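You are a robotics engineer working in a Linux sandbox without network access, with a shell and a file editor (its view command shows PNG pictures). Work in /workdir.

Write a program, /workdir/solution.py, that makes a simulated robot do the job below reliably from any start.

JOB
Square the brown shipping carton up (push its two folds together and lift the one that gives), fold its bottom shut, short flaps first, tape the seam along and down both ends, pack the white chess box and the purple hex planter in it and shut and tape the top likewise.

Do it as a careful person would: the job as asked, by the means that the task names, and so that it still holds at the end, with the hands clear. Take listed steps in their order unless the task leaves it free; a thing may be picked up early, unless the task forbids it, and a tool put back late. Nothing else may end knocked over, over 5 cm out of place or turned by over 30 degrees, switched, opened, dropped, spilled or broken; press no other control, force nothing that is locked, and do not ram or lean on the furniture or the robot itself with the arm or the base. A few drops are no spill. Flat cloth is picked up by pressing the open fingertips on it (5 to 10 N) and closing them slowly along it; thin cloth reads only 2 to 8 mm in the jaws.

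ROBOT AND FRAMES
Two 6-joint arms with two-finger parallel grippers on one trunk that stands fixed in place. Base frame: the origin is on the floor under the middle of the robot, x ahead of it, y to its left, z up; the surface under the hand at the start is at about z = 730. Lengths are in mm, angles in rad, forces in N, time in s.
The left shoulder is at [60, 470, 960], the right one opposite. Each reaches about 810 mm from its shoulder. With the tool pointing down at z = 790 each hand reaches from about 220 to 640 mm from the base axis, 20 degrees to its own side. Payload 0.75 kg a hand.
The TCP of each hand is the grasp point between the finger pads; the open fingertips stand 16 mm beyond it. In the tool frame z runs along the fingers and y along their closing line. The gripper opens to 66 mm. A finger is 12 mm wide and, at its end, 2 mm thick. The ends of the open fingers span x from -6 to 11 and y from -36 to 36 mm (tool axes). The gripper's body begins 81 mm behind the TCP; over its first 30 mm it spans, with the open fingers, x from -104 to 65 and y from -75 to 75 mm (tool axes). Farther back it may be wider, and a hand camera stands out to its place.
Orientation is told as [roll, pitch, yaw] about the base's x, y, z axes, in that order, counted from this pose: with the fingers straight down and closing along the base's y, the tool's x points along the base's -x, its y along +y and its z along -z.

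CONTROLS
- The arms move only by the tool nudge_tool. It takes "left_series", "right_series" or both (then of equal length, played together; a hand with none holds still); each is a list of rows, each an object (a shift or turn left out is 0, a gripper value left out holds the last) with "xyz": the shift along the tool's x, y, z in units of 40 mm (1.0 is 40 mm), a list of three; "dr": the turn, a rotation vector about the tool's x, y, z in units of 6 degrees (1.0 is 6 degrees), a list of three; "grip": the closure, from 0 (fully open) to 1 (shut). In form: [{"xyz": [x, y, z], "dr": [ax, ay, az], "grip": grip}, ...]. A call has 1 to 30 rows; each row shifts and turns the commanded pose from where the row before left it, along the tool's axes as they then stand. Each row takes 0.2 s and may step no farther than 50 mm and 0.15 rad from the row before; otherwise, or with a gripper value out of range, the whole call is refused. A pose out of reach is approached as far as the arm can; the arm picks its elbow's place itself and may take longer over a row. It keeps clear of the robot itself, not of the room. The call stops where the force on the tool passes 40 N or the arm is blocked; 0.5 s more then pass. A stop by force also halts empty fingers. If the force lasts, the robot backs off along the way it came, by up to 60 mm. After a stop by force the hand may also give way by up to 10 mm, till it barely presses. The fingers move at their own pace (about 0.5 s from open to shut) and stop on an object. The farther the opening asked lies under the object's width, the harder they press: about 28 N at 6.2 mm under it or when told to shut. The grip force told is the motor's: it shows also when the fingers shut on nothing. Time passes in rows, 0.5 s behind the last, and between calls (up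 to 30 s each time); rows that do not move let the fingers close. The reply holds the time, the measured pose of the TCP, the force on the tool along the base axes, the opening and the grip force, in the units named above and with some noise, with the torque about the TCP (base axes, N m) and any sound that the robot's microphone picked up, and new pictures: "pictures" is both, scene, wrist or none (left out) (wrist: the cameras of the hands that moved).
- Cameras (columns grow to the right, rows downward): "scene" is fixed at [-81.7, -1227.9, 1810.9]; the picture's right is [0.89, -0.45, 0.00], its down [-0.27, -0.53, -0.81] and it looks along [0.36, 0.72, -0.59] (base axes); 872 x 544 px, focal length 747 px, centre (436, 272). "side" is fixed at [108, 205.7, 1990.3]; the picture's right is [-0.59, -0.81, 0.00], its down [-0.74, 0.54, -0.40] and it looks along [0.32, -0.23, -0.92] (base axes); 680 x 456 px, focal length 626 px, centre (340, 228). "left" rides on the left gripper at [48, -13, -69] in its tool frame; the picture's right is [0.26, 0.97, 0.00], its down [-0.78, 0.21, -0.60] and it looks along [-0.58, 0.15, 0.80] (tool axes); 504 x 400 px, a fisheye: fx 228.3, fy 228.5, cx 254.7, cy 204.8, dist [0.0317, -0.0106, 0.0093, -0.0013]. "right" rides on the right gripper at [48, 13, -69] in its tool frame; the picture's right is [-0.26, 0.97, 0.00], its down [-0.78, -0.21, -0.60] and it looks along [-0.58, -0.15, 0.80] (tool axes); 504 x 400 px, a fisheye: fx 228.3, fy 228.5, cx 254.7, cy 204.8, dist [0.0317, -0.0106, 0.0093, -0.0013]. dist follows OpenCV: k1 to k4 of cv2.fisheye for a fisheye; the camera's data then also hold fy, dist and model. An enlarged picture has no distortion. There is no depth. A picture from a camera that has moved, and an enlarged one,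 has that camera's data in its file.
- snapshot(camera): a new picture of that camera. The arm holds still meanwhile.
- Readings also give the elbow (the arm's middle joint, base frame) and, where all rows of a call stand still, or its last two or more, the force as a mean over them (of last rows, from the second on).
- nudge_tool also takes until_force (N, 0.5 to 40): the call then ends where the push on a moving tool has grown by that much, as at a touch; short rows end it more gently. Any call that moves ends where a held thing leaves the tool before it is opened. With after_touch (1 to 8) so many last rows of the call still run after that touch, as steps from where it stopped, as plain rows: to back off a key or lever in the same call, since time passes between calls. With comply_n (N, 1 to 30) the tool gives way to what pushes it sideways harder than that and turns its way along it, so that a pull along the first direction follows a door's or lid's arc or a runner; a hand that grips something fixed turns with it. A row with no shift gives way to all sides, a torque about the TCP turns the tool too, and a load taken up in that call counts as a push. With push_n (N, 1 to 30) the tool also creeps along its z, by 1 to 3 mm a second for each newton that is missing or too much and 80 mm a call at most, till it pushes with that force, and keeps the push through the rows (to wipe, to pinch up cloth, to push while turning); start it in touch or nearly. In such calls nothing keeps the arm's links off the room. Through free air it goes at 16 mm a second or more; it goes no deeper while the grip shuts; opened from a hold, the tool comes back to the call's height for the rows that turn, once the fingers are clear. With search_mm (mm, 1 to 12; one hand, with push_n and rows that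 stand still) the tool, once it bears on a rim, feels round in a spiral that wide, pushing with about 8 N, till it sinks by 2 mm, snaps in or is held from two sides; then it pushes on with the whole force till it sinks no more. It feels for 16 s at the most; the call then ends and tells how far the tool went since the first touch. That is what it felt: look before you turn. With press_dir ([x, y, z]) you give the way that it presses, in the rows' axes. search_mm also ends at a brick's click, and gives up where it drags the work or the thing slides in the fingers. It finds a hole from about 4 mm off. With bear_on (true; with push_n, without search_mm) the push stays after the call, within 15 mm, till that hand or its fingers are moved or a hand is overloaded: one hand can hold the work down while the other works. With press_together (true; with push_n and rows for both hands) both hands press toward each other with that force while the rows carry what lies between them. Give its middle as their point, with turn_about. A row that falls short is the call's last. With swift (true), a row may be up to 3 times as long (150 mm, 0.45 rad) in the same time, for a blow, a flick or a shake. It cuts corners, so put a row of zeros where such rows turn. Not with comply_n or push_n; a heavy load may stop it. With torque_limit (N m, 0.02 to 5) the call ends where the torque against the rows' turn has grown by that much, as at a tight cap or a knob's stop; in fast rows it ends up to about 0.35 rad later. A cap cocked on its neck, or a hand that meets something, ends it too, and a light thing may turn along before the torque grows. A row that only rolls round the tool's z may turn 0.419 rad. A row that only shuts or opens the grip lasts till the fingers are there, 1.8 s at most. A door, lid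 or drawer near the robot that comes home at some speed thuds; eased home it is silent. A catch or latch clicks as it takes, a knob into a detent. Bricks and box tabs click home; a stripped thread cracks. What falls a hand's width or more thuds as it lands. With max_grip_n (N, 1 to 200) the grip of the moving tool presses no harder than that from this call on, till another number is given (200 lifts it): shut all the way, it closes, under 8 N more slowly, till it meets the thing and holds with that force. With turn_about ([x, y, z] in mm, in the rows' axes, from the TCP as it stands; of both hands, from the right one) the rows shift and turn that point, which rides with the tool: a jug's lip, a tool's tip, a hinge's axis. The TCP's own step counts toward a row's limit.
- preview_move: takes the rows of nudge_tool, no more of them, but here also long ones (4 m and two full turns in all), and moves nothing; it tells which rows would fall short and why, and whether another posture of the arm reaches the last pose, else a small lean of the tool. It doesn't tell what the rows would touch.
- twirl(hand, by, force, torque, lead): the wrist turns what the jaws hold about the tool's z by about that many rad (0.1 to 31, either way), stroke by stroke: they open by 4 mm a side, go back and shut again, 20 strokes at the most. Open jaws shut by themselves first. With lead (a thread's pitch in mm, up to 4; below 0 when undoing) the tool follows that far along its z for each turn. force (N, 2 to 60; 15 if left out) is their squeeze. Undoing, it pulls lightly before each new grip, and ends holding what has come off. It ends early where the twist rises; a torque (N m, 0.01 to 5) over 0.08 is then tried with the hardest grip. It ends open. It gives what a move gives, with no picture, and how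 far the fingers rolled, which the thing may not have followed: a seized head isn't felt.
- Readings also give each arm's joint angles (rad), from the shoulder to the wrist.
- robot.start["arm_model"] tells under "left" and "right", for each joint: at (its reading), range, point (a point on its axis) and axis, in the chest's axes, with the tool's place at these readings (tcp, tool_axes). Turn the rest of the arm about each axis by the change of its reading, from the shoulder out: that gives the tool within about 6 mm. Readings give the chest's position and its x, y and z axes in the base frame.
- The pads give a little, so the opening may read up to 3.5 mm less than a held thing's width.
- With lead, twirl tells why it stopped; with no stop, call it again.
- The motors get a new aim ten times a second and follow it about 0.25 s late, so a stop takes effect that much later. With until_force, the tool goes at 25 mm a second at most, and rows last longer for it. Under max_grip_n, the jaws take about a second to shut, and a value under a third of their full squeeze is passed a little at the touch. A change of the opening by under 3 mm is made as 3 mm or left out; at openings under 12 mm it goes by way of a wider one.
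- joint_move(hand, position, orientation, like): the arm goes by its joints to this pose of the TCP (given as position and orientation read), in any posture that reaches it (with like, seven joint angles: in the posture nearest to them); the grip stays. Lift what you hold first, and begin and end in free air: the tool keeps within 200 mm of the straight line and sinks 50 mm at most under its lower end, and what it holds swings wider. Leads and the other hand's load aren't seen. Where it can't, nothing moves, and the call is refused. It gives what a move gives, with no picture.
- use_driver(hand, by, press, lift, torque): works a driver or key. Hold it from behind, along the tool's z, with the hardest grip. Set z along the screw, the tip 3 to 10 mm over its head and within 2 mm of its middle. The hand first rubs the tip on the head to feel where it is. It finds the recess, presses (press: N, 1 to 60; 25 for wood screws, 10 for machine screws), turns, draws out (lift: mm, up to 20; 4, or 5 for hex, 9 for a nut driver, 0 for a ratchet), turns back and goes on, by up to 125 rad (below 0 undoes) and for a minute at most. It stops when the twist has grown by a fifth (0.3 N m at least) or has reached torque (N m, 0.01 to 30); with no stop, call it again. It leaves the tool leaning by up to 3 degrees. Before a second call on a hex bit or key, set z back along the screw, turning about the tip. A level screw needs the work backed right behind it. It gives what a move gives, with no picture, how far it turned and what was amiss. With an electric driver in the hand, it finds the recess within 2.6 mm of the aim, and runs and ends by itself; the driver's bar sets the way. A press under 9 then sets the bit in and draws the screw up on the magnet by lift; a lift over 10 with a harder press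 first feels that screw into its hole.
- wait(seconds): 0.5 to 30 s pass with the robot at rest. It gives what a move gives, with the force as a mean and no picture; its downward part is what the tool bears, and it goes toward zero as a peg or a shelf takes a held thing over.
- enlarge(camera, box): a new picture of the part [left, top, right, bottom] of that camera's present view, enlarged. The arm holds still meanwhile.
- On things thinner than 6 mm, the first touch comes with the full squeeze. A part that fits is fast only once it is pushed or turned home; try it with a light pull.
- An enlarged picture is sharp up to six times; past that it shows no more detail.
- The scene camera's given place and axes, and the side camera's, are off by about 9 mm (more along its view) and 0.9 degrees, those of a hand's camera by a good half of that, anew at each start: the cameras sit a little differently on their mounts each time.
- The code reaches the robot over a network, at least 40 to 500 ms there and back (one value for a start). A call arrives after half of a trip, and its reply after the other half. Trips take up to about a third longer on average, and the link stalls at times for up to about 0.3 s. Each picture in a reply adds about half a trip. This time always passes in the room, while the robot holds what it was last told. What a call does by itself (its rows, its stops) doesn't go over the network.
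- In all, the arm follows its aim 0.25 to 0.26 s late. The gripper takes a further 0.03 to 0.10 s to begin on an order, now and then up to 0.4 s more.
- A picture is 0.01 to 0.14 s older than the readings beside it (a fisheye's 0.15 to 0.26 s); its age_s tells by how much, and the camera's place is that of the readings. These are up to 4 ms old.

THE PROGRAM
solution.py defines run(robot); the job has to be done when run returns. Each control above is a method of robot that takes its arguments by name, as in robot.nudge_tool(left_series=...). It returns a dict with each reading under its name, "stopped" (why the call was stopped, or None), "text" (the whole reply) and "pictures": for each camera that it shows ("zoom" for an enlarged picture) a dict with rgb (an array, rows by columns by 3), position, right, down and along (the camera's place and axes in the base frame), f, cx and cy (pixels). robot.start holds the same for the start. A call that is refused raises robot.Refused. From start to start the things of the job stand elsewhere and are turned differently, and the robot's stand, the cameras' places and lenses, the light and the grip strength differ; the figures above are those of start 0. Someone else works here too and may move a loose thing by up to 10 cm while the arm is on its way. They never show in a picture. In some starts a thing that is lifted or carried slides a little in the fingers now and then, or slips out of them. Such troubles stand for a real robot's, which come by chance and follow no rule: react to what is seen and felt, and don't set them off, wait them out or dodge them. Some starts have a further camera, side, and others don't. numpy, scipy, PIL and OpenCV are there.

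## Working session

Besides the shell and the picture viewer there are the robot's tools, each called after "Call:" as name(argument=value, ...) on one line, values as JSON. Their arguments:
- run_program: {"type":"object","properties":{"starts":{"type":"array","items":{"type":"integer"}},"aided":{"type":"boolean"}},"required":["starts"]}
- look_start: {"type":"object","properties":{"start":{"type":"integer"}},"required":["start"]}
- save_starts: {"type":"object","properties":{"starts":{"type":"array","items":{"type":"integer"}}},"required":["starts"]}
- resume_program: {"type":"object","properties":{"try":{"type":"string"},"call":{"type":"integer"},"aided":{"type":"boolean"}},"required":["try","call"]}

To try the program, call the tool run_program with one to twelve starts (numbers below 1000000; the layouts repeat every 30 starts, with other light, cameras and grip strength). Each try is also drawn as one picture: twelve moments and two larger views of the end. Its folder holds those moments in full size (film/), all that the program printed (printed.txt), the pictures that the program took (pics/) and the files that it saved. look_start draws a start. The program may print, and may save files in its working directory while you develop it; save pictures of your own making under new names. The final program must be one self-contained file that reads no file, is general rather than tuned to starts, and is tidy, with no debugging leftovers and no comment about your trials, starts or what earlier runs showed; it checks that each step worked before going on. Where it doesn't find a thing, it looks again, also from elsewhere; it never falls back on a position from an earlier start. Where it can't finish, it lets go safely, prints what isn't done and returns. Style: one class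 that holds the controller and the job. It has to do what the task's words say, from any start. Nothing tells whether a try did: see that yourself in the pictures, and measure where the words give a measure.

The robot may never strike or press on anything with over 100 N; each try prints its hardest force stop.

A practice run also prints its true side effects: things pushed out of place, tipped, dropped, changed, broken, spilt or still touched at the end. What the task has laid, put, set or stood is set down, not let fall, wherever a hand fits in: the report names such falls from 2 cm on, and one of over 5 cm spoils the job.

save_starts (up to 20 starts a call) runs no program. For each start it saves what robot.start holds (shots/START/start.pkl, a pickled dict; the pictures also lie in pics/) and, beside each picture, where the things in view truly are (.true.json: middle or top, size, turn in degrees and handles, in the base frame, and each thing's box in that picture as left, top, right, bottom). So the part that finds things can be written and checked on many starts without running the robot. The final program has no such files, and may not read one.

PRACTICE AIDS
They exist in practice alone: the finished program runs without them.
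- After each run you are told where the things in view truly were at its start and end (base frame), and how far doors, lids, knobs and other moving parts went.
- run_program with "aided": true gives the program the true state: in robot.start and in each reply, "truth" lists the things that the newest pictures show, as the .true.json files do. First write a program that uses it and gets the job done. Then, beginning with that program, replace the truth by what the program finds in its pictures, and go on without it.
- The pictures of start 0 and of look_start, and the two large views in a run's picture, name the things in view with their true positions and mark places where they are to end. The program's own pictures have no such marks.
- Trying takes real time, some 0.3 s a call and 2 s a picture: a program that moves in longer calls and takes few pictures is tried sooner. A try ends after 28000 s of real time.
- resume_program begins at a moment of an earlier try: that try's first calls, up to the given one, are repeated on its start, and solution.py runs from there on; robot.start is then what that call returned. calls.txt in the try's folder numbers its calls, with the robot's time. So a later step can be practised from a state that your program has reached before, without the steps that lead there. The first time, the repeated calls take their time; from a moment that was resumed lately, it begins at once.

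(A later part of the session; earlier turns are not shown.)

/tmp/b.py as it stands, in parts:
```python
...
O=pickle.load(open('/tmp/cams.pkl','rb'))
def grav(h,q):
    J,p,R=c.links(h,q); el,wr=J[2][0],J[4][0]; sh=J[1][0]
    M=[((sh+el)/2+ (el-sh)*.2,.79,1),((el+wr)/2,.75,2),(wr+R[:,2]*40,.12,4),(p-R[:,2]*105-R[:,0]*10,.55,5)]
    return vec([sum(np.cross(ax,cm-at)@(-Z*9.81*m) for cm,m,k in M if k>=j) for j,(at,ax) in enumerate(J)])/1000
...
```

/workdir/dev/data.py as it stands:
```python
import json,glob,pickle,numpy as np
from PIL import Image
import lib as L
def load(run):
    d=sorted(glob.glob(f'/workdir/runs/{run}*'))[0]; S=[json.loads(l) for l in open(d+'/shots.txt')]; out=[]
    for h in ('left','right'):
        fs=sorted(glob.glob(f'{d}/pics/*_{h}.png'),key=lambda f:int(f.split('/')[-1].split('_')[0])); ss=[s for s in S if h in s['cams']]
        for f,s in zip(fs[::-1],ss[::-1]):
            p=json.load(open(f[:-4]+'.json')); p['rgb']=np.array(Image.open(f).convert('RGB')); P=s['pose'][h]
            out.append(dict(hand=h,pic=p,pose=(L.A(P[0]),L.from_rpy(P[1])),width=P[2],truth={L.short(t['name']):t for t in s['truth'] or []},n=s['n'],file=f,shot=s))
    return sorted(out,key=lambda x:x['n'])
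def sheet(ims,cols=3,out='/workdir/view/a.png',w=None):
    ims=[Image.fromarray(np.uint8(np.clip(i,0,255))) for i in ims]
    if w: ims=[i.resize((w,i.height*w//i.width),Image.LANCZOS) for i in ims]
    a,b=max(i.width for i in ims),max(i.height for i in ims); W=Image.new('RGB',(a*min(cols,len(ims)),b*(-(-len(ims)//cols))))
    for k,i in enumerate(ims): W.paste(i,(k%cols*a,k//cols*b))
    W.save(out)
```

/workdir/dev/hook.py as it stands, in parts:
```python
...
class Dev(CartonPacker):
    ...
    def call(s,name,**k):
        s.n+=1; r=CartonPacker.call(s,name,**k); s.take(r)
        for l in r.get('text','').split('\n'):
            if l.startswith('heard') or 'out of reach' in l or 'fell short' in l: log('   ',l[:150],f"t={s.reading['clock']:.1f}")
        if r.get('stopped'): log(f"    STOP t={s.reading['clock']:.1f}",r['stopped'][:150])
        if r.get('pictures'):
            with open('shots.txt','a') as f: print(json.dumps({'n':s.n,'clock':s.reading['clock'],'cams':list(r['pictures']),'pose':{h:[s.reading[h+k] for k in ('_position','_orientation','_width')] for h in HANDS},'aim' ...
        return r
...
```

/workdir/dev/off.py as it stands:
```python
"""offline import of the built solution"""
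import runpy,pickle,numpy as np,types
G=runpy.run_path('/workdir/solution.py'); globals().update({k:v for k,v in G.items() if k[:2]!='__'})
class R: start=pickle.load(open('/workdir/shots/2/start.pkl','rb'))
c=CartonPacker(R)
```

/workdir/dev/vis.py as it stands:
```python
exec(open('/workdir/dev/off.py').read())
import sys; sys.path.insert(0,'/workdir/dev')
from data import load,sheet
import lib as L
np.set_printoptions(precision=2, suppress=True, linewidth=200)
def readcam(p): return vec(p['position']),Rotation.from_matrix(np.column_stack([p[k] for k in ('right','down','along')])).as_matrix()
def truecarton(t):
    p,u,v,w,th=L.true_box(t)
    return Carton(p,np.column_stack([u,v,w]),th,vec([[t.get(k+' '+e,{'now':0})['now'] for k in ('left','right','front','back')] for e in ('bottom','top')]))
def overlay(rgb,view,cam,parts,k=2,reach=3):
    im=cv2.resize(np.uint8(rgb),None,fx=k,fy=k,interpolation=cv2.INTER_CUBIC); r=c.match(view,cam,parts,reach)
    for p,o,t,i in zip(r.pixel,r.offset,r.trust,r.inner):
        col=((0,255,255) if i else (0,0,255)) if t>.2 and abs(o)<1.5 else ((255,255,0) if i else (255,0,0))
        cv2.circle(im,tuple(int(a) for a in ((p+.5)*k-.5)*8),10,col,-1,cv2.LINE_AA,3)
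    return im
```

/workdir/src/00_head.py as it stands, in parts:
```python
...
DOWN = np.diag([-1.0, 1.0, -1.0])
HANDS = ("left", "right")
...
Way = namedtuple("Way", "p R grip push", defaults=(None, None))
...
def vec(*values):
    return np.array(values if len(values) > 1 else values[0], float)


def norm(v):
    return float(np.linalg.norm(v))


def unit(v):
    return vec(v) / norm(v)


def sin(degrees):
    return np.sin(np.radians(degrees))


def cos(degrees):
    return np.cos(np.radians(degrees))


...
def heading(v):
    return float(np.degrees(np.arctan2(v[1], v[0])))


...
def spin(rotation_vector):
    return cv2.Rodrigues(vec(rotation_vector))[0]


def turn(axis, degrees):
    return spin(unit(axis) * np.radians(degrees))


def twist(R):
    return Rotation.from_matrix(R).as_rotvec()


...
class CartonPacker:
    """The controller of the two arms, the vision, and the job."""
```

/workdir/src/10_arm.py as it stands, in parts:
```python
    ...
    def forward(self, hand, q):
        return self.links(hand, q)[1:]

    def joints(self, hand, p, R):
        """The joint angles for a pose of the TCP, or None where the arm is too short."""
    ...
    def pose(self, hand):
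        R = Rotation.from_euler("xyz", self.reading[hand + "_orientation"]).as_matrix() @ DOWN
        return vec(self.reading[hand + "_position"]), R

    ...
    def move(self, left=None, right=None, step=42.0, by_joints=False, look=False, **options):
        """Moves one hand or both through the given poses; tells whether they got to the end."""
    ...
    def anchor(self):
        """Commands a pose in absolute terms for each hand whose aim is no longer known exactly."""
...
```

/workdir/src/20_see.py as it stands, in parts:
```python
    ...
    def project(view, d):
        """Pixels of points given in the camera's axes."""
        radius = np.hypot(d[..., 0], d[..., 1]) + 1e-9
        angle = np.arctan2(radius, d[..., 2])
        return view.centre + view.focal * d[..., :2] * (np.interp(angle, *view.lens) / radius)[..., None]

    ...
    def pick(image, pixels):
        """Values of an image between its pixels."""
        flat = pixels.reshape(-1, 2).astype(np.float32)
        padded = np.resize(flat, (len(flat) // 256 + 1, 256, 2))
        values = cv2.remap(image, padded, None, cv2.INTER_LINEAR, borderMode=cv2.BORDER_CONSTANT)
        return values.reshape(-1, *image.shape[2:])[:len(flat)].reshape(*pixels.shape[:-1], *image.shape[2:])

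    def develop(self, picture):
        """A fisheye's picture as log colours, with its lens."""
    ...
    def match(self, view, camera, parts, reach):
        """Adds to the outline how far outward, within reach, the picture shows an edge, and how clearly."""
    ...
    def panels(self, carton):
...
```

```bash
cd /workdir
cat > /tmp/d.py <<'E'
exec(open('/tmp/b.py').read().split("terms=")[0])
import time
DATA={}
for st in (2,6,15):
    D=load(f'064_start{st}'); K=truecarton(max((d['truth'] for d in D),key=len)); parts=c.panels(K)
    for h in HANDS:
        M=np.percentile([d['pic']['rgb'].max(2) for d in D if d['hand']==h],85,0); S=[]
        for d,o in zip([d for d in D if d['hand']==h],[o for o in O[st] if o['hand']==h]):
            v=c.develop(d['pic']); v.clear*=cv2.erode(np.uint8(cv2.GaussianBlur(M,(0,0),1)>105),np.ones((5,5)))
            r=c.match(v,o['true'],parts,3); k=(r.trust>.3)&(abs(r.offset)<2)&~r.inner
            p,R=(vec([q[j] for q in parts])[r.owner] for j in (1,2)); W=(p+np.einsum('nij,nj->ni',R,r.local))[k]
            loc=(W-K.p)@K.R; isw=(r.owner%3==0)[k]
            # shape derivatives
            sx=np.sign(loc[:,0])*(abs(loc[:,0])>168); sy=np.sign(loc[:,1])*(abs(loc[:,1])>114); shortf=(r.owner<6)[k]
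            B=np.stack([(sx*isw)[:,None]*K.R[:,0],(sx*~isw)[:,None]*K.R[:,0],(sy*shortf)[:,None]*K.R[:,1],(sy*~shortf)[:,None]*K.R[:,1]])
            q=c.joints(h,*o['pose']); del v.colour,v.clear
            S.append(dict(o,v=v,W=W,B=B,across=r.across[k],pix=(r.pixel+r.across*r.offset[:,None])[k],q=q,g=grav(h,q),K=K))
        DATA[st,h]=S
for S in DATA.values():
    for o in S: o['K']=tuple(o['K'])
pickle.dump(DATA,open('/tmp/data.pkl','wb'))
E
python3 /tmp/d.py; cat > /tmp/e.py <<'E'
exec(open('/tmp/b.py').read().split("terms=")[0])
DATA=pickle.load(open('/tmp/data.pkl','rb'))
terms={'mount':[8,8,8,.015,.015,.015],'off':[.03]*6,'grav':[.02]*6,'sg':[.02]*6,'base':[4,4,4,.01,.01,.01],'gain':[.02]*6,'lens':[.02,.005,4,4,.02],'shape':[3,3,3,3,1],'flat':[1,1,1,.003,.003,.003],'len':[3,3],'sin':[.01]*12}
def run(use,verbose=False):
    tot=[]
    for (st,h),S in DATA.items():
        sig=np.concatenate([terms[k] for k in use])
        def res(z):
            x=z*sig; P={k:np.zeros(len(v)) for k,v in terms.items()};i=0
            for k in use: P[k]=x[i:i+len(terms[k])]; i+=len(terms[k])
            r=[]
            for o in S:
                q=o['q']; dq=P['off']+P['grav']*o['g']+P['sg']*np.tanh(o['g']/.02)+P['gain']*q+P['sin'][:6]*np.sin(q)+P['sin'][6:]*np.cos(q)
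                c.UPPER_ARM,c.FOREARM=305.94+P['len'][0],300+P['len'][1]
                p,R=c.forward(h,q+dq); B=spin(P['base'][3:]); p=c.SHOULDER[h]+B@(p-c.SHOULDER[h])+P['base'][:3]; R=B@R
                p0,R0=o['pose']; cp=p+R@(R0.T@(o['read'][0]-p0)+P['mount'][:3]); cR=R@spin(P['mount'][3:])@R0.T@o['read'][1]
                W=o['W']+np.tensordot(P['shape'][:4],o['B'],1); W=(W-o['K'][0])@spin(P['flat'][3:]).T+o['K'][0]+P['flat'][:3]
                v=o['v']; d=(c.project(v,(W-cp)@cR)-v.centre)/v.focal; l=P['lens']
                pix=v.centre+l[2:4]+v.focal*d*(1+l[0]+vec(l[1],-l[1]))*(1+l[4]*(d**2).sum(1))[:,None]
                r.append(((pix-o['pix'])*o['across']).sum(1)+P['shape'][4])
            return np.concatenate(r+[z*1.5])
        s=least_squares(res,np.zeros(len(sig)),method='lm',max_nfev=5*len(sig)); tot.append(np.sqrt(np.mean(s.fun[:-len(sig)]**2)))
        if verbose:
            x=s.x*sig; i=0; o=f'{st} {h[0]} {tot[-1]:.2f}'
            for k in use: n=len(terms[k]); o+=f' {k}'+'('+','.join(f'{a*1000:.0f}' if t<.1 else f'{a:.1f}' for a,t in zip(x[i:i+n],terms[k]))+')'; i+=n
            print(o)
    print(use,np.array(tot),round(np.mean(tot),3),flush=True)
if __name__=='__main__':
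    b=['mount','off']
    for u in ([],['shape'],['lens'],['grav'],['base'],['flat'],['gain'],['len'],['sg']): run(b+u)
    run(b+['shape','lens','grav','flat'],True)
E
time python3 /tmp/e.py
```

```text
['mount', 'off'] [0.66 0.93 0.64 0.63 0.86 0.84] 0.758
['mount', 'off', 'shape'] [0.56 0.82 0.49 0.43 0.58 0.6 ] 0.58
['mount', 'off', 'lens'] [0.62 0.87 0.58 0.58 0.79 0.79] 0.705
['mount', 'off', 'grav'] [0.63 0.67 0.64 0.62 0.84 0.72] 0.685
['mount', 'off', 'base'] [0.62 0.66 0.62 0.62 0.67 0.65] 0.64
['mount', 'off', 'flat'] [0.63 0.67 0.63 0.62 0.69 0.66] 0.648
['mount', 'off', 'gain'] [0.63 0.66 0.63 0.61 0.83 0.68] 0.674
['mount', 'off', 'len'] [0.65 0.68 0.63 0.62 0.85 0.73] 0.69
['mount', 'off', 'sg'] [0.65 0.84 0.64 0.62 0.85 0.78] 0.731
2 l 0.47 mount(-2.4,3.0,3.6,-10,1,-2) off(11,18,-3,-56,40,20) shape(1.8,0.9,2.8,2.1,-0.4) lens(6,0,-1.3,-0.2,1) grav(0,-0,-3,-1,-3,-19) flat(-1.1,1.0,-0.5,-8,2,4)
2 r 0.46 mount(-0.1,6.6,-12.3,-8,2,-6) off(-27,-15,-2,84,-33,-26) shape(0.9,0.1,2.0,1.0,-0.0) lens(-1,1,-2.0,-1.3,-6) grav(0,1,5,9,-6,-4) flat(2.4,3.2,-0.2,0,2,-2)
6 l 0.46 mount(-1.2,-7.4,-4.7,5,7,-5) off(11,6,-11,-19,-22,8) shape(0.4,-0.7,2.1,1.2,-0.3) lens(-2,-1,-0.8,-1.1,-2) grav(0,-1,3,-2,1,12) flat(0.9,-0.4,-0.1,-2,3,-4)
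6 r 0.40 mount(0.6,-1.5,-7.1,3,-9,-8) off(17,9,-10,-40,2,-43) shape(0.8,-0.2,2.0,1.1,0.2) lens(10,-0,0.3,-0.2,-5) grav(0,-0,-2,-3,-1,-13) flat(1.2,1.0,1.1,1,3,-1)
15 l 0.46 mount(2.1,-1.9,4.3,-1,-2,-6) off(-15,8,-12,16,65,24) shape(1.8,0.5,2.9,1.8,0.4) lens(2,0,-1.4,-1.2,2) grav(0,-1,1,-7,-11,-25) flat(-2.4,2.0,0.3,-1,-6,6)
15 r 0.47 mount(5.5,1.4,-11.2,-5,-14,5) off(-12,9,9,15,22,29) shape(2.7,1.6,3.6,2.6,-0.5) lens(3,-0,0.8,-0.1,-4) grav(0,-1,-4,-13,-3,3) flat(-1.9,-0.1,0.1,3,2,-5)
['mount', 'off', 'shape', 'lens', 'grav', 'flat'] [0.47 0.46 0.46 0.4  0.46 0.47] 0.454
real	0m32.830s
user	0m31.656s
sys	0m0.136s
```

```bash
cd /workdir
cat > /tmp/f.py <<'E'
exec(open('/workdir/dev/vis.py').read())
from scipy.optimize import least_squares
from scipy.ndimage import distance_transform_edt as edt, map_coordinates as mc
MT={(2,'left'):(-2.4,3.0,3.6,-10,1,-2),(2,'right'):(-0.1,6.6,-12.3,-8,2,-6),(6,'left'):(-1.2,-7.4,-4.7,5,7,-5),(6,'right'):(0.6,-1.5,-7.1,3,-9,-8),(15,'left'):(2.1,-1.9,4.3,-1,-2,-6),(15,'right'):(5.5,1.4,-11.2,-5,-14,5)}
S=[]
for st in (2,6,15):
    D=load(f'064_start{st}')
    for h in HANDS:
        E=[d for d in D if d['hand']==h]; M=np.mean([d['pic']['rgb'] for d in E],0); d=E[0]
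        p,R=d['pose']; cp,cR=readcam(d['pic']); m=vec(MT[st,h])
        S.append(dict(st=st,h=h,M=M,v=c.develop(dict(d['pic'],rgb=M)),eye=R.T@(cp-p)+m[:3],axes=spin(m[3:]/1000)@R.T@cR,w=d['width']))
        print(st,h,R.T@(cp-p),(R.T@cR).T.ravel().round(4),d['width'])
pickle.dump(S,open('/tmp/fing.pkl','wb'))
ims=[]
for s in S:
    im=cv2.resize(np.uint8(np.clip(s['M']*1.6,0,255)),None,fx=1.3,fy=1.3,interpolation=cv2.INTER_CUBIC)
    for sg in (1,-1):
        for a,b in (((-6,0,16),(11,0,16)),((-6,0,16),(-26,0,-40)),((11,0,16),(26,0,-40)),((11,2,16),(22,25,-40))):
            P=(np.linspace(a,b,10)+Y*s['w']/2)*vec(1,sg,1); px=(c.project(s['v'],(P-s['eye'])@s['axes'])+.5)*1.3-.5
            cv2.polylines(im,[np.int32(px*8)],False,(255,0,0),1,cv2.LINE_AA,3)
    ims.append(im)
sheet(ims,3)
E
python3 /tmp/f.py
```

```text
2 left [ 47.   -13.11 -70.09] [ 0.26  0.97  0.   -0.78  0.21 -0.6  -0.58  0.15  0.8 ] 66.0
2 right [ 46.18  13.63 -69.09] [-0.25  0.97  0.   -0.78 -0.2  -0.6  -0.58 -0.15  0.8 ] 66.0
6 left [ 47.59 -13.79 -69.42] [ 0.26  0.97  0.   -0.78  0.21 -0.6  -0.58  0.16  0.8 ] 66.0
6 right [ 47.1   13.24 -69.91] [-0.25  0.97  0.   -0.78 -0.2  -0.6  -0.58 -0.15  0.8 ] 66.0
15 left [ 47.03 -13.67 -69.01] [ 0.26  0.97  0.   -0.77  0.21 -0.6  -0.58  0.15  0.8 ] 66.0
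15 right [ 48.47  11.86 -69.01] [-0.26  0.97 -0.   -0.77 -0.21 -0.6  -0.58 -0.15  0.8 ] 66.0
```

View /workdir/view/a.png

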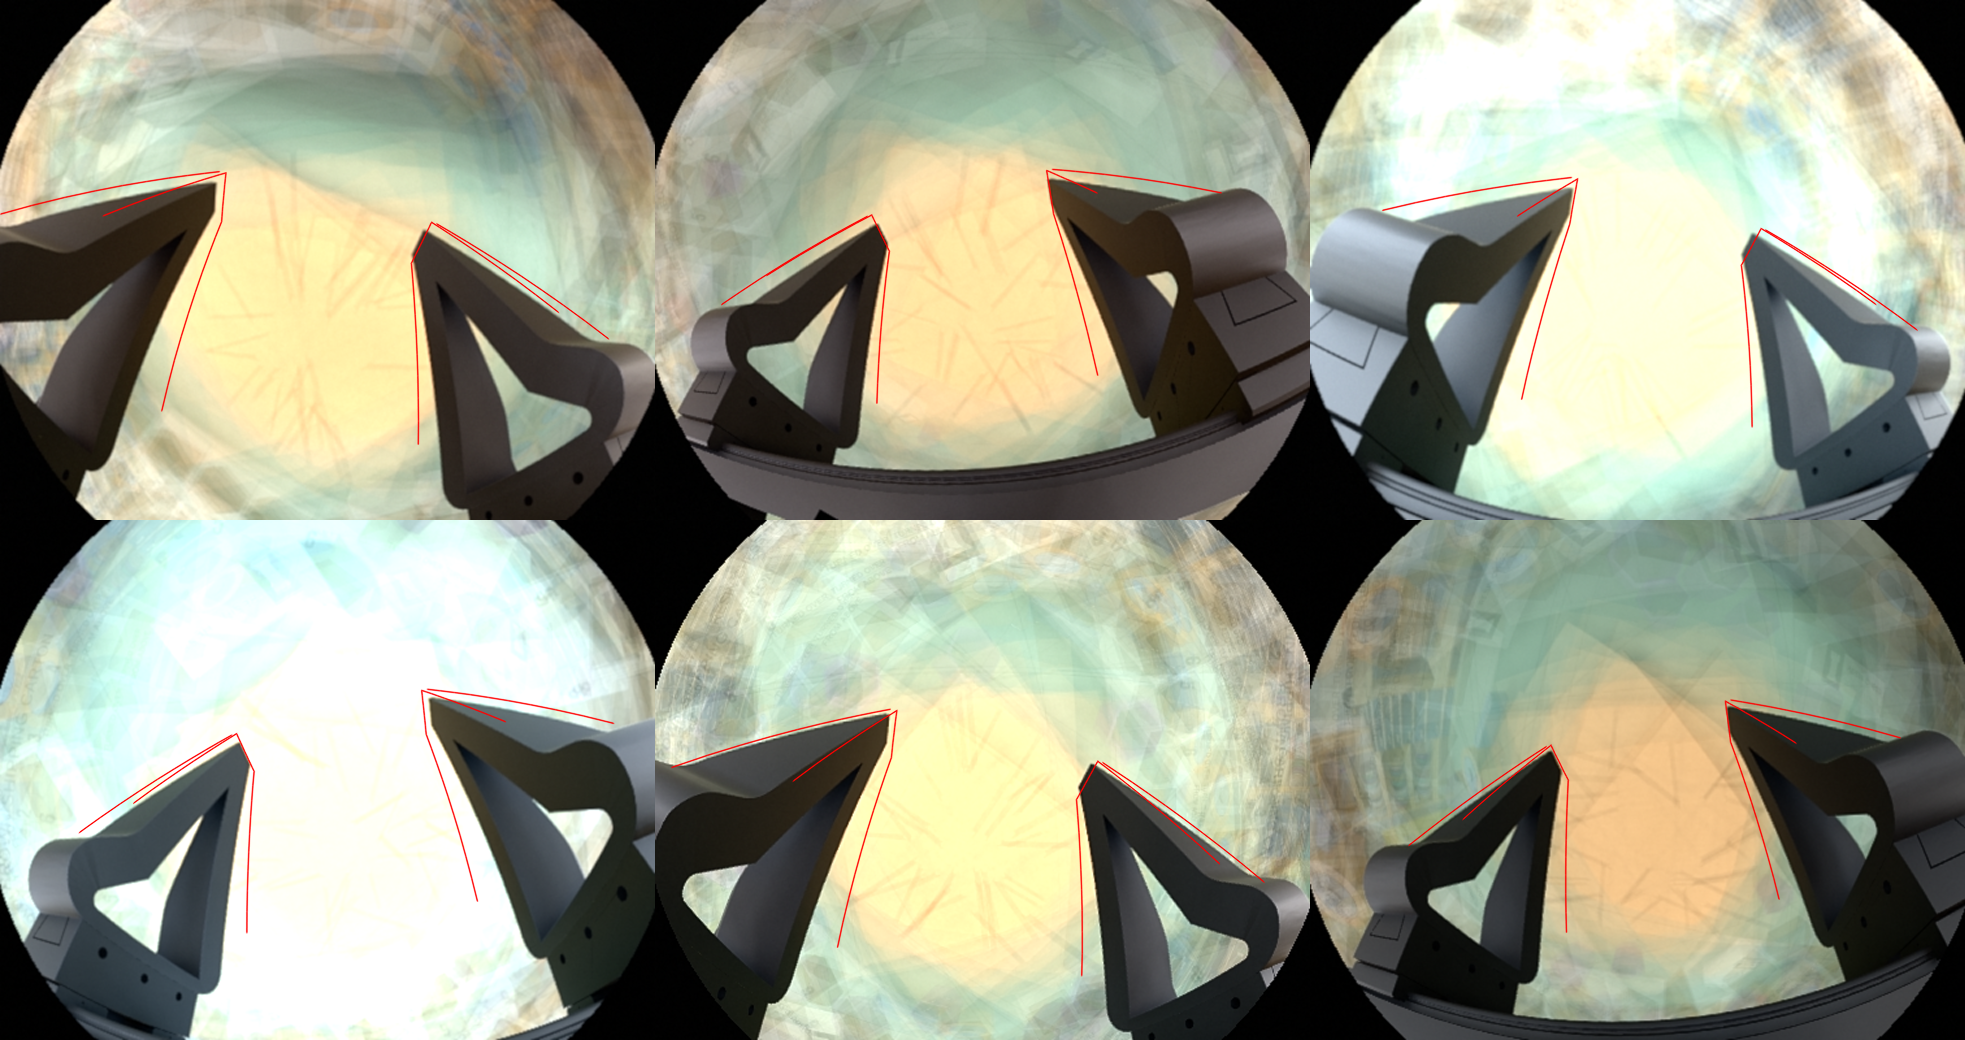

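```bash
cd /workdir && cat > /tmp/g.py <<'E'
exec(open('/workdir/dev/vis.py').read())
for st in (2,15):
  D=load(f'064_start{st}')
  for h,sg in (('left',-1),('right',1)):
    E=[d for d in D if d['hand']==h]
    a=vec([d['pose'][1].T@(readcam(d['pic'])[0]-d['pose'][0]) for d in E]); b=vec([readcam(d['pic'])[0]-d['pose'][0]-d['pose'][1]@vec(47.5,13*sg,-69.3) for d in E])
    r=vec([twist((E[0]['pose'][1].T@readcam(E[0]['pic'])[1]).T@d['pose'][1].T@readcam(d['pic'])[1])*1000 for d in E])
    print(st,h,a.mean(0),a.std(0),b.mean(0),b.std(0),r.std(0))
for st in (0,2,6,15,20):
  s=pickle.load(open(f'shots/{st}/start.pkl','rb')); cc=CartonPacker(types.SimpleNamespace(start=s))
  for h in HANDS:
    q=np.delete(vec(s[h+'_joint angles']),2); p,R=cc.pose(h); p2,R2=cc.forward(h,q); cp,cR=readcam(s['pictures'][h])
    print(st,h,p-p2,twist(R@R2.T)*1000,R2.T@(cp-p2),twist(R2.T@cR).round(4)*1000,s[h+'_joint angles'][:2],s[h+'_position'])
E
python3 /tmp/g.py
```

```text
2 left [ 47.62 -12.87 -69.56] [0.77 0.76 0.44] [0.85 0.55 0.07] [0.36 0.38 0.42] [1.79 2.5  2.75]
2 right [ 47.36  12.49 -68.92] [1.16 0.94 0.8 ] [-1.41  0.6  -0.41] [0.47 0.58 0.44] [2.41 2.5  3.38]
15 left [ 47.88 -12.86 -69.4 ] [0.65 0.59 0.37] [0.36 0.56 0.2 ] [0.44 0.51 0.38] [1.77 1.96 3.09]
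15 right [ 48.18  12.87 -69.65] [0.75 1.08 0.48] [-1.17 -0.56  0.29] [0.56 0.53 0.42] [2.04 2.26 2.81]
0 left [-0.37  0.21  0.69] [-1.19 -1.43 -0.14] [ 49.03 -11.56 -70.19] [-542.8 -421.1 1263.5] [0.92, 0.374] [337.8, 104.9, 1045.0]
0 right [-0.52  0.25  0.6 ] [ 0.46 -1.34  0.08] [ 48.41  11.53 -70.16] [-448.8 -583.8 1759.8] [0.916, 0.34] [334.5, -110.9, 1026.7]
2 left [-0.51  0.21  0.34] [-0.57  0.53  0.87] [ 47.29 -12.24 -69.52] [-544.6 -419.4 1262.1] [0.731, 0.225] [372.2, 189.8, 1018.7]
2 right [-0.2  -0.03  0.64] [ 0.17 -0.05  0.11] [ 49.05  12.82 -69.55] [-449.9 -582.8 1758. ] [0.728, 0.236] [368.7, -194.7, 960.0]
6 left [-0.35  0.25  0.23] [-0.4  -0.21  1.9 ] [ 47.38 -12.28 -69.75] [-544.1 -417.  1261.5] [1.051, 0.251] [272.0, 99.2, 1055.4]
6 right [-0.3  -0.19  0.37] [-0.17 -0.35  0.12] [ 48.9   13.18 -69.67] [-448.3 -580.6 1758.6] [0.705, 0.117] [356.8, -217.4, 1063.3]
15 left [0.02 0.64 0.25] [ 0.83 -1.65  1.63] [ 47.42 -11.4  -69.41] [-546.6 -419.5 1263.3] [0.894, 0.236] [323.7, 141.8, 999.3]
15 right [-0.16 -0.76 -0.17] [-1.15  1.46 -1.89] [ 49.29  11.84 -69.18] [-447.1 -583.4 1761.5] [0.73, 0.22] [369.1, -194.0, 984.3]
20 left [-0.3   0.45  0.41] [ 0.86 -1.25  1.53] [ 48.21 -11.32 -69.48] [-545.4 -419.4 1261.2] [0.75, 0.311] [381.2, 170.4, 977.2]
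20 right [-0.55  0.05  0.34] [1.44 0.65 0.08] [ 49.64  11.64 -70.15] [-449.5 -582.  1757.1] [0.726, 0.201] [369.4, -194.8, 1033.0]
```

```bash
cd /workdir && cat > /tmp/h.py <<'E'
exec(open('/workdir/dev/vis.py').read())
from scipy.optimize import least_squares
S=pickle.load(open('/tmp/fing.pkl','rb'))
def lines(x):
    xa,xb,zt,y0,t,xc,yc,xf,ye,xb2=x
    return [((xa,y0,zt),(xb,y0,zt),np.linspace(.25,.75,4),(0,-1,1)),((xa,y0,zt),(xc,yc,-40),np.linspace(.06,1,14),(-1,-1,0)),((xb2,y0+t,zt),(xf,ye,-25),np.linspace(.06,.9,14),(1,1,.5)),((xb,y0,zt),(xb2,y0+t,zt),np.array([.5]),(1,0,1))]
def pts(x,s,m):
    P=[];T=[];Ou=[]
    for sg in (1,-1):
        for a,b,f,o in lines(x):
            a,b=vec(a),vec(b); k=vec(1,sg,1)
            for t in f: P.append((a+(b-a)*t+Y*33)*k); T.append(unit(b-a)*k); Ou.append(vec(o)*k)
    pr=lambda Q:c.project(s['v'],(vec(Q)-s['eye']-m[:3])@(spin(m[3:]/1000)@s['axes']))
    p=pr(P); t=pr(vec(P)+vec(T)*.3)-p; n=t[:,::-1]*vec(1,-1); n/=np.linalg.norm(n,axis=1)[:,None]; n*=np.sign(((pr(vec(P)+.2*vec(Ou))-p)*n).sum(1))[:,None]
    return p,n
x0=vec(-5,8,15,0,2,-19,0,15,19,8); sx=vec(5,5,2,.7,1,8,.7,8,6,5); z=np.r_[x0,np.zeros(36)]
for reach in (12,8,4,3):
    M=[]
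    for i,s in enumerate(S):
        p,n=pts(z[:10],s,z[10+6*i:16+6*i]); st=np.arange(-reach,reach+.1,.25); g=np.exp(s['v'].colour).mean(2)
        pr=c.pick(g,p[:,None]+n[:,None]*(st[:,None]+1))-c.pick(g,p[:,None]+n[:,None]*(st[:,None]-1)); M.append((p+n*st[pr.argmax(1)][:,None],n,np.clip(pr.max(1)/25,0,1)))
    def res(z): return np.concatenate([((pts(z[:10],s,z[10+6*i:16+6*i])[0]-M[i][0])*M[i][1]).sum(1)*M[i][2]/.6 for i,s in enumerate(S)]+[(z[:10]-x0)/sx,z[10:]/np.tile([1.2,1.2,1.2,3,3,3],6)])
    r=least_squares(res,z,loss='soft_l1',max_nfev=10); z=r.x; print(z[:10],np.sqrt(np.mean(r.fun[:-46]**2))*.6)
print(z[10:].reshape(6,6))
ims=[]
for i,s in enumerate(S):
    s['eye']=s['eye']+z[10+6*i:13+6*i]; s['axes']=spin(z[13+6*i:16+6*i]/1000)@s['axes']
pickle.dump(S,open('/tmp/fing2.pkl','wb'))
# slices of the carved hull
from PIL import Image
for ax,vals in ((2,(-30,-40,-50,-60,-70,-80)),):
  for zz in vals:
    g=np.stack(np.meshgrid(np.arange(-60,60,.5),np.arange(0,100,.5)),-1); P=np.concatenate([g,np.full(g.shape[:2]+(1,),zz)],-1); acc=[]
    for s in S:
        for sg in (1,-1):
            px=c.project(s['v'],(P*vec(1,sg,1)-s['eye'])@s['axes']); ok=c.pick(s['v'].clear,px)>.9; m=s['M'].mean(2); acc.append(np.where(ok,c.pick(np.float32(m/np.percentile(m,85)),px),np.nan))
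    im=np.nan_to_num(np.nanmean(acc,0))*255; im=np.dstack([im]*3); im[::20,::20]=(255,0,0); im[:,120]=(0,0,255); im[66]=(0,0,255); ims.append(cv2.resize(im,None,fx=2,fy=2,interpolation=0))
sheet(ims,3)
E
python3 /tmp/h.py 2>&1 | grep -v -i warn
```

```text
  im=np.nan_to_num(np.nanmean(acc,0))*255; im=np.dstack([im]*3); im[::20,::20]=(255,0,0); im[:,120]=(0,0,255); im[66]=(0,0,255); ims.append(cv2.resize(im,None,fx=2,fy=2,interpolation=0))
[ -1.75   7.09  15.68   0.14   0.23 -20.23   4.46  16.86  16.83   8.31] 0.9751737005943842
[ -1.47  12.07  15.05  -0.19   1.09 -20.37   4.82  16.7   17.94   8.5 ] 0.22092222827850902
[ -1.38   9.94  14.96  -0.23   1.8  -20.27   4.78  16.81  17.64   8.35] 0.22518997103133576
[ -1.35   8.81  14.95  -0.23   1.61 -20.25   4.78  16.78  17.79   8.42] 0.2188147943764793
[[ 0.14  1.95  1.07 -4.59  0.46  3.91]
 [ 2.06 -0.41 -2.06 -6.25 -4.66  8.27]
 [ 1.73  1.32 -2.53 -3.05 -1.29 10.26]
 [-0.81 -1.09  2.61  1.09  0.14  3.86]
 [-1.34  1.69 -0.53 -4.24  1.89  1.25]
 [-1.2   0.11  0.62  0.12  1.58 -1.54]]
```

View /workdir/view/a.png

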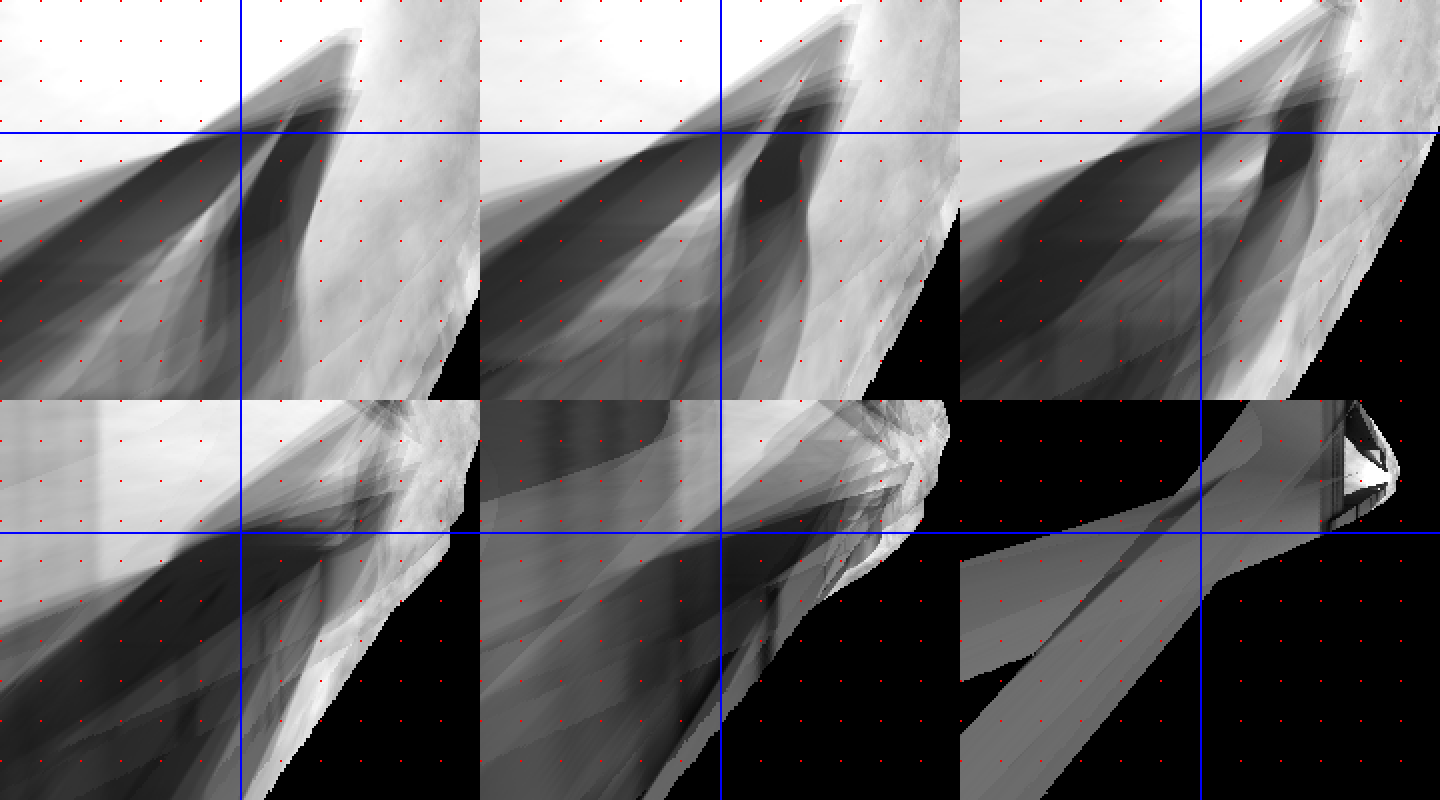

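```bash
cd /workdir
cat > tests/t.py <<'E'
def test(c):
    c.anchor(); c.move(left=Way(A(300,380,1050),DOWN),by_joints=True)
    def show(tag):
        c.call('snapshot',camera='scene'); cc,u,v,w=c.box(); c.st(f"{tag} c{I(cc)} yaw{heading(u):.1f}",['right'])
    for g,tilt,F in ((0,0,6),(0,0,14),(1,0,8),(1,35,8),(0,-30,8)):
        show('start'); cc,u,v,w=c.box(); p=A(cc[0],cc[1],740); R=turn(Y,-tilt)@DOWN
        W=lambda d,a=0,F=F:Way(p+d-turn(Z,a)@R@A(4,0,16),turn(Z,a)@R,g,-Z*F)
        c.move(right=W(Z*50,0,0),by_joints=True); c.move(right=[W(Z*3,0,0),W(0*Z)],step=12); show('pressed')
        c.move(right=W(X*40),step=10); show('x+40')
        c.move(right=W(X*0),step=10); show('x 0')
        c.move(right=W(X*0,30),step=10); show('turn30')
        c.move(right=W(X*0,0),step=10)
        c.move(right=W(Z*50,0,0))
E
tools/build tests/t.py
```

```text
504 solution.py
```

Call:
run_program(starts=[2], aided=true)

```text
start 2: the program ran to its end; ended at 75 s after 63 calls; force stops 0; side effects: none; picture: runs/065_start2/film.png
truly, at the start (base frame, mm): brown shipping carton middle [385.0, -88.0, 732.0], turned -100.0 degrees; white chess box middle [536.0, 98.0, 749.0], turned -46.0 degrees; brown shipping carton inside top [341.0, -80.0, 803.0], turned -100.0 degrees; purple hex planter middle [477.0, 228.0, 751.0], turned -63.0 degrees; brown shipping carton back wall middle [361.0, -225.0, 741.0], turned to 178.0 degrees (shut 90.0, open 0.0); brown shipping carton back bottom flap middle [276.0, -211.0, 741.0], turned to 0.0 degrees (shut 90.0, open 0.0); brown shipping carton back top flap middle [447.0, -240.0, 741.0], turned to 0.0 degrees (shut 90.0, open 0.0); brown shipping carton right bottom flap middle [274.0, -246.0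, 734.0], turned to -0.0 degrees (shut 90.0, open 0.0); brown shipping carton left wall middle [391.0, -53.0, 738.0], turned to 2.0 degrees (shut 90.0, open 0.0); brown shipping carton front bottom flap middle [300.0, -73.0, 732.0], turned to 0.0 degrees (shut 90.0, open 0.0); brown shipping carton front top flap middle [470.0, -102.0, 732.0], turned to 0.0 degrees (shut 90.0, open 0.0); brown shipping carton left bottom flap middle [310.0, -39.0, 738.0], turned to 0.0 degrees (shut 90.0, open 0.0); brown shipping carton left top flap middle [472.0, -67.0, 738.0], turned to 0.0 degrees (shut 90.0, open 0.0); carton leaflet middle [779.0, -173.0, 863.0], turned -94.0 degrees
truly, at the end (base frame, mm): brown shipping carton middle [398.0, -102.0, 732.0], turned -94.0 degrees; white chess box middle [536.0, 98.0, 749.0], turned -46.0 degrees; brown shipping carton inside top [353.0, -99.0, 803.0], turned -94.0 degrees; purple hex planter middle [477.0, 228.0, 751.0], turned -63.0 degrees; brown shipping carton back wall middle [387.0, -242.0, 741.0], turned to 178.0 degrees (shut 90.0, open 0.0); brown shipping carton left wall middle [400.0, -67.0, 738.0], turned to 2.0 degrees (shut 90.0, open 0.0); brown shipping carton front top flap middle [484.0, -108.0, 732.0], turned to 0.0 degrees (shut 90.0, open 0.0); brown shipping carton back top flap middle [474.0, -248.0, 741.0], turned to 0.0 degrees (shut 90.0, open 0.0); brown shipping carton front bottom flap middle [312.0, -96.0, 732.0], turned to 0.1 degrees (shut 90.0, open 0.0); brown shipping carton back bottom flap middle [301.0, -235.0, 741.0], turned to 0.0 degrees (shut 90.0, open 0.0); brown shipping carton left top flap middle [483.0, -73.0, 738.0], turned to 0.0 degrees (shut 90.0, open 0.0); brown shipping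 carton left bottom flap middle [318.0, -61.0, 738.0], turned to 0.0 degrees (shut 90.0, open 0.0); carton leaflet middle [779.0, -173.0, 863.0], turned -94.0 degrees; blue tape gun middle [618.0, -498.0, 759.0], turned -11.0 degrees
truly, parts that move: brown shipping carton back wall turns from 90 (shut) to 0 (open) degrees: 178 at the start, 178 to 178 on the way, 178 at the end; brown shipping carton back bottom flap turns from 90 (shut) to 0 (open) degrees: 0 at the start, 0 to 0 on the way, 0 at the end; brown shipping carton back top flap turns from 90 (shut) to 0 (open) degrees: 0 at the start, 0 to 0 on the way, 0 at the end; brown shipping carton right bottom flap turns from 90 (shut) to 0 (open) degrees: -0 at the start, -0 to -0 on the way, 0 at the end; brown shipping carton left wall turns from 90 (shut) to 0 (open) degrees: 2 at the start, 2 to 2 on the way, 2 at the end; brown shipping carton front bottom flap turns from 90 (shut) to 0 (open) degrees: 0 at the start, 0 to 0.1 on the way, 0.1 at the end; brown shipping carton front top flap turns from 90 (shut) to 0 (open) degrees: 0 at the start, 0 to 0 on the way, 0 at the end; brown shipping carton left bottom flap turns from 90 (shut) to 0 (open) degrees: 0 at the start, 0 to 0 on the way, 0 at the end
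```

```bash
cd /workdir && tools/lg | cut -c1-200
```

```text
/workdir/runs/065_start2
[3 4.0] start c(373,-156,736) yaw-99.8 |r p(368,-196,956) lag(1,1,4) w66
[6 8.1] pressed c(373,-156,736) yaw-99.8 |r p(375,-159,759) lag(2,2,-3) w66
[8 10.1] x+40 c(405,-148,736) yaw-99.1 |r p(407,-150,759) lag(10,-6,-3) w66
[10 12.2] x 0 c(382,-155,736) yaw-100.3 |r p(384,-158,759) lag(-7,2,-3) w66
[12 14.2] turn30 c(387,-151,736) yaw-98.2 |r p(374,-155,759) lag(3,0,-3) w66
[15 17.4] start c(379,-156,736) yaw-100.9 |r p(379,-159,804) lag(-2,3,2) w66
[18 21.3] pressed c(379,-155,736) yaw-100.9 |r p(381,-156,759) lag(2,1,-3) w66
[20 23.4] x+40 c(405,-146,736) yaw-100.1 |r p(407,-147,759) lag(16,-8,-3) w66
[22 25.4] x 0 c(387,-157,736) yaw-101.1 |r p(389,-158,759) lag(-7,3,-3) w65
[24 27.5] turn30 c(390,-154,736) yaw-99.3 |r p(377,-156,759) lag(5,3,-3) w66
[27 31.1] start c(380,-160,736) yaw-102.3 |r p(384,-158,803) lag(-1,3,3) w66
[30 35.1] pressed c(380,-160,736) yaw-102.3 |r p(382,-160,757) lag(3,0,-1) w0
[32 37.1] x+40 c(412,-152,736) yaw-100.5 |r p(414,-152,757) lag(11,-8,-1) w0
[34 39.2] x 0 c(389,-163,736) yaw-102.0 |r p(390,-164,757) lag(-6,3,-1) w0
[36 41.3] turn30 c(387,-164,736) yaw-101.8 |r p(386,-161,757) lag(-2,3,-1) w0
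[39 44.6] start c(385,-165,736) yaw-101.9 |r p(387,-162,804) lag(-2,1,2) w0
[42 49.3] pressed c(387,-163,736) yaw-101.9 |r p(380,-163,765) lag(-1,-2,-10) w0
[44 51.5] x+40 c(419,-150,736) yaw-99.9 |r p(411,-151,764) lag(8,-14,-9) w0
[46 53.5] x 0 c(394,-161,736) yaw-94.2 |r p(387,-163,765) lag(-8,-2,-10) w0
[48 55.6] turn30 c(393,-161,736) yaw-94.1 |r p(383,-160,764) lag(-3,-8,-9) w0
[51 58.9] start c(387,-164,736) yaw-93.6 |r p(378,-167,803) lag(1,2,2) w0
[54 64.9] pressed c(387,-164,736) yaw-93.6 |r p(399,-162,757) lag(-1,-1,-5) w66
[56 66.9] x+40 c(420,-160,736) yaw-92.7 |r p(433,-157,757) lag(6,-6,-5) w66
[58 69.0] x 0 c(401,-170,736) yaw-93.1 |r p(413,-169,758) lag(-15,5,-5) w65
[60 71.2] turn30 c(403,-167,736) yaw-92.9 |r p(402,-165,760) lag(-5,7,-8) w66
[63 74.7] end (real 69)
```

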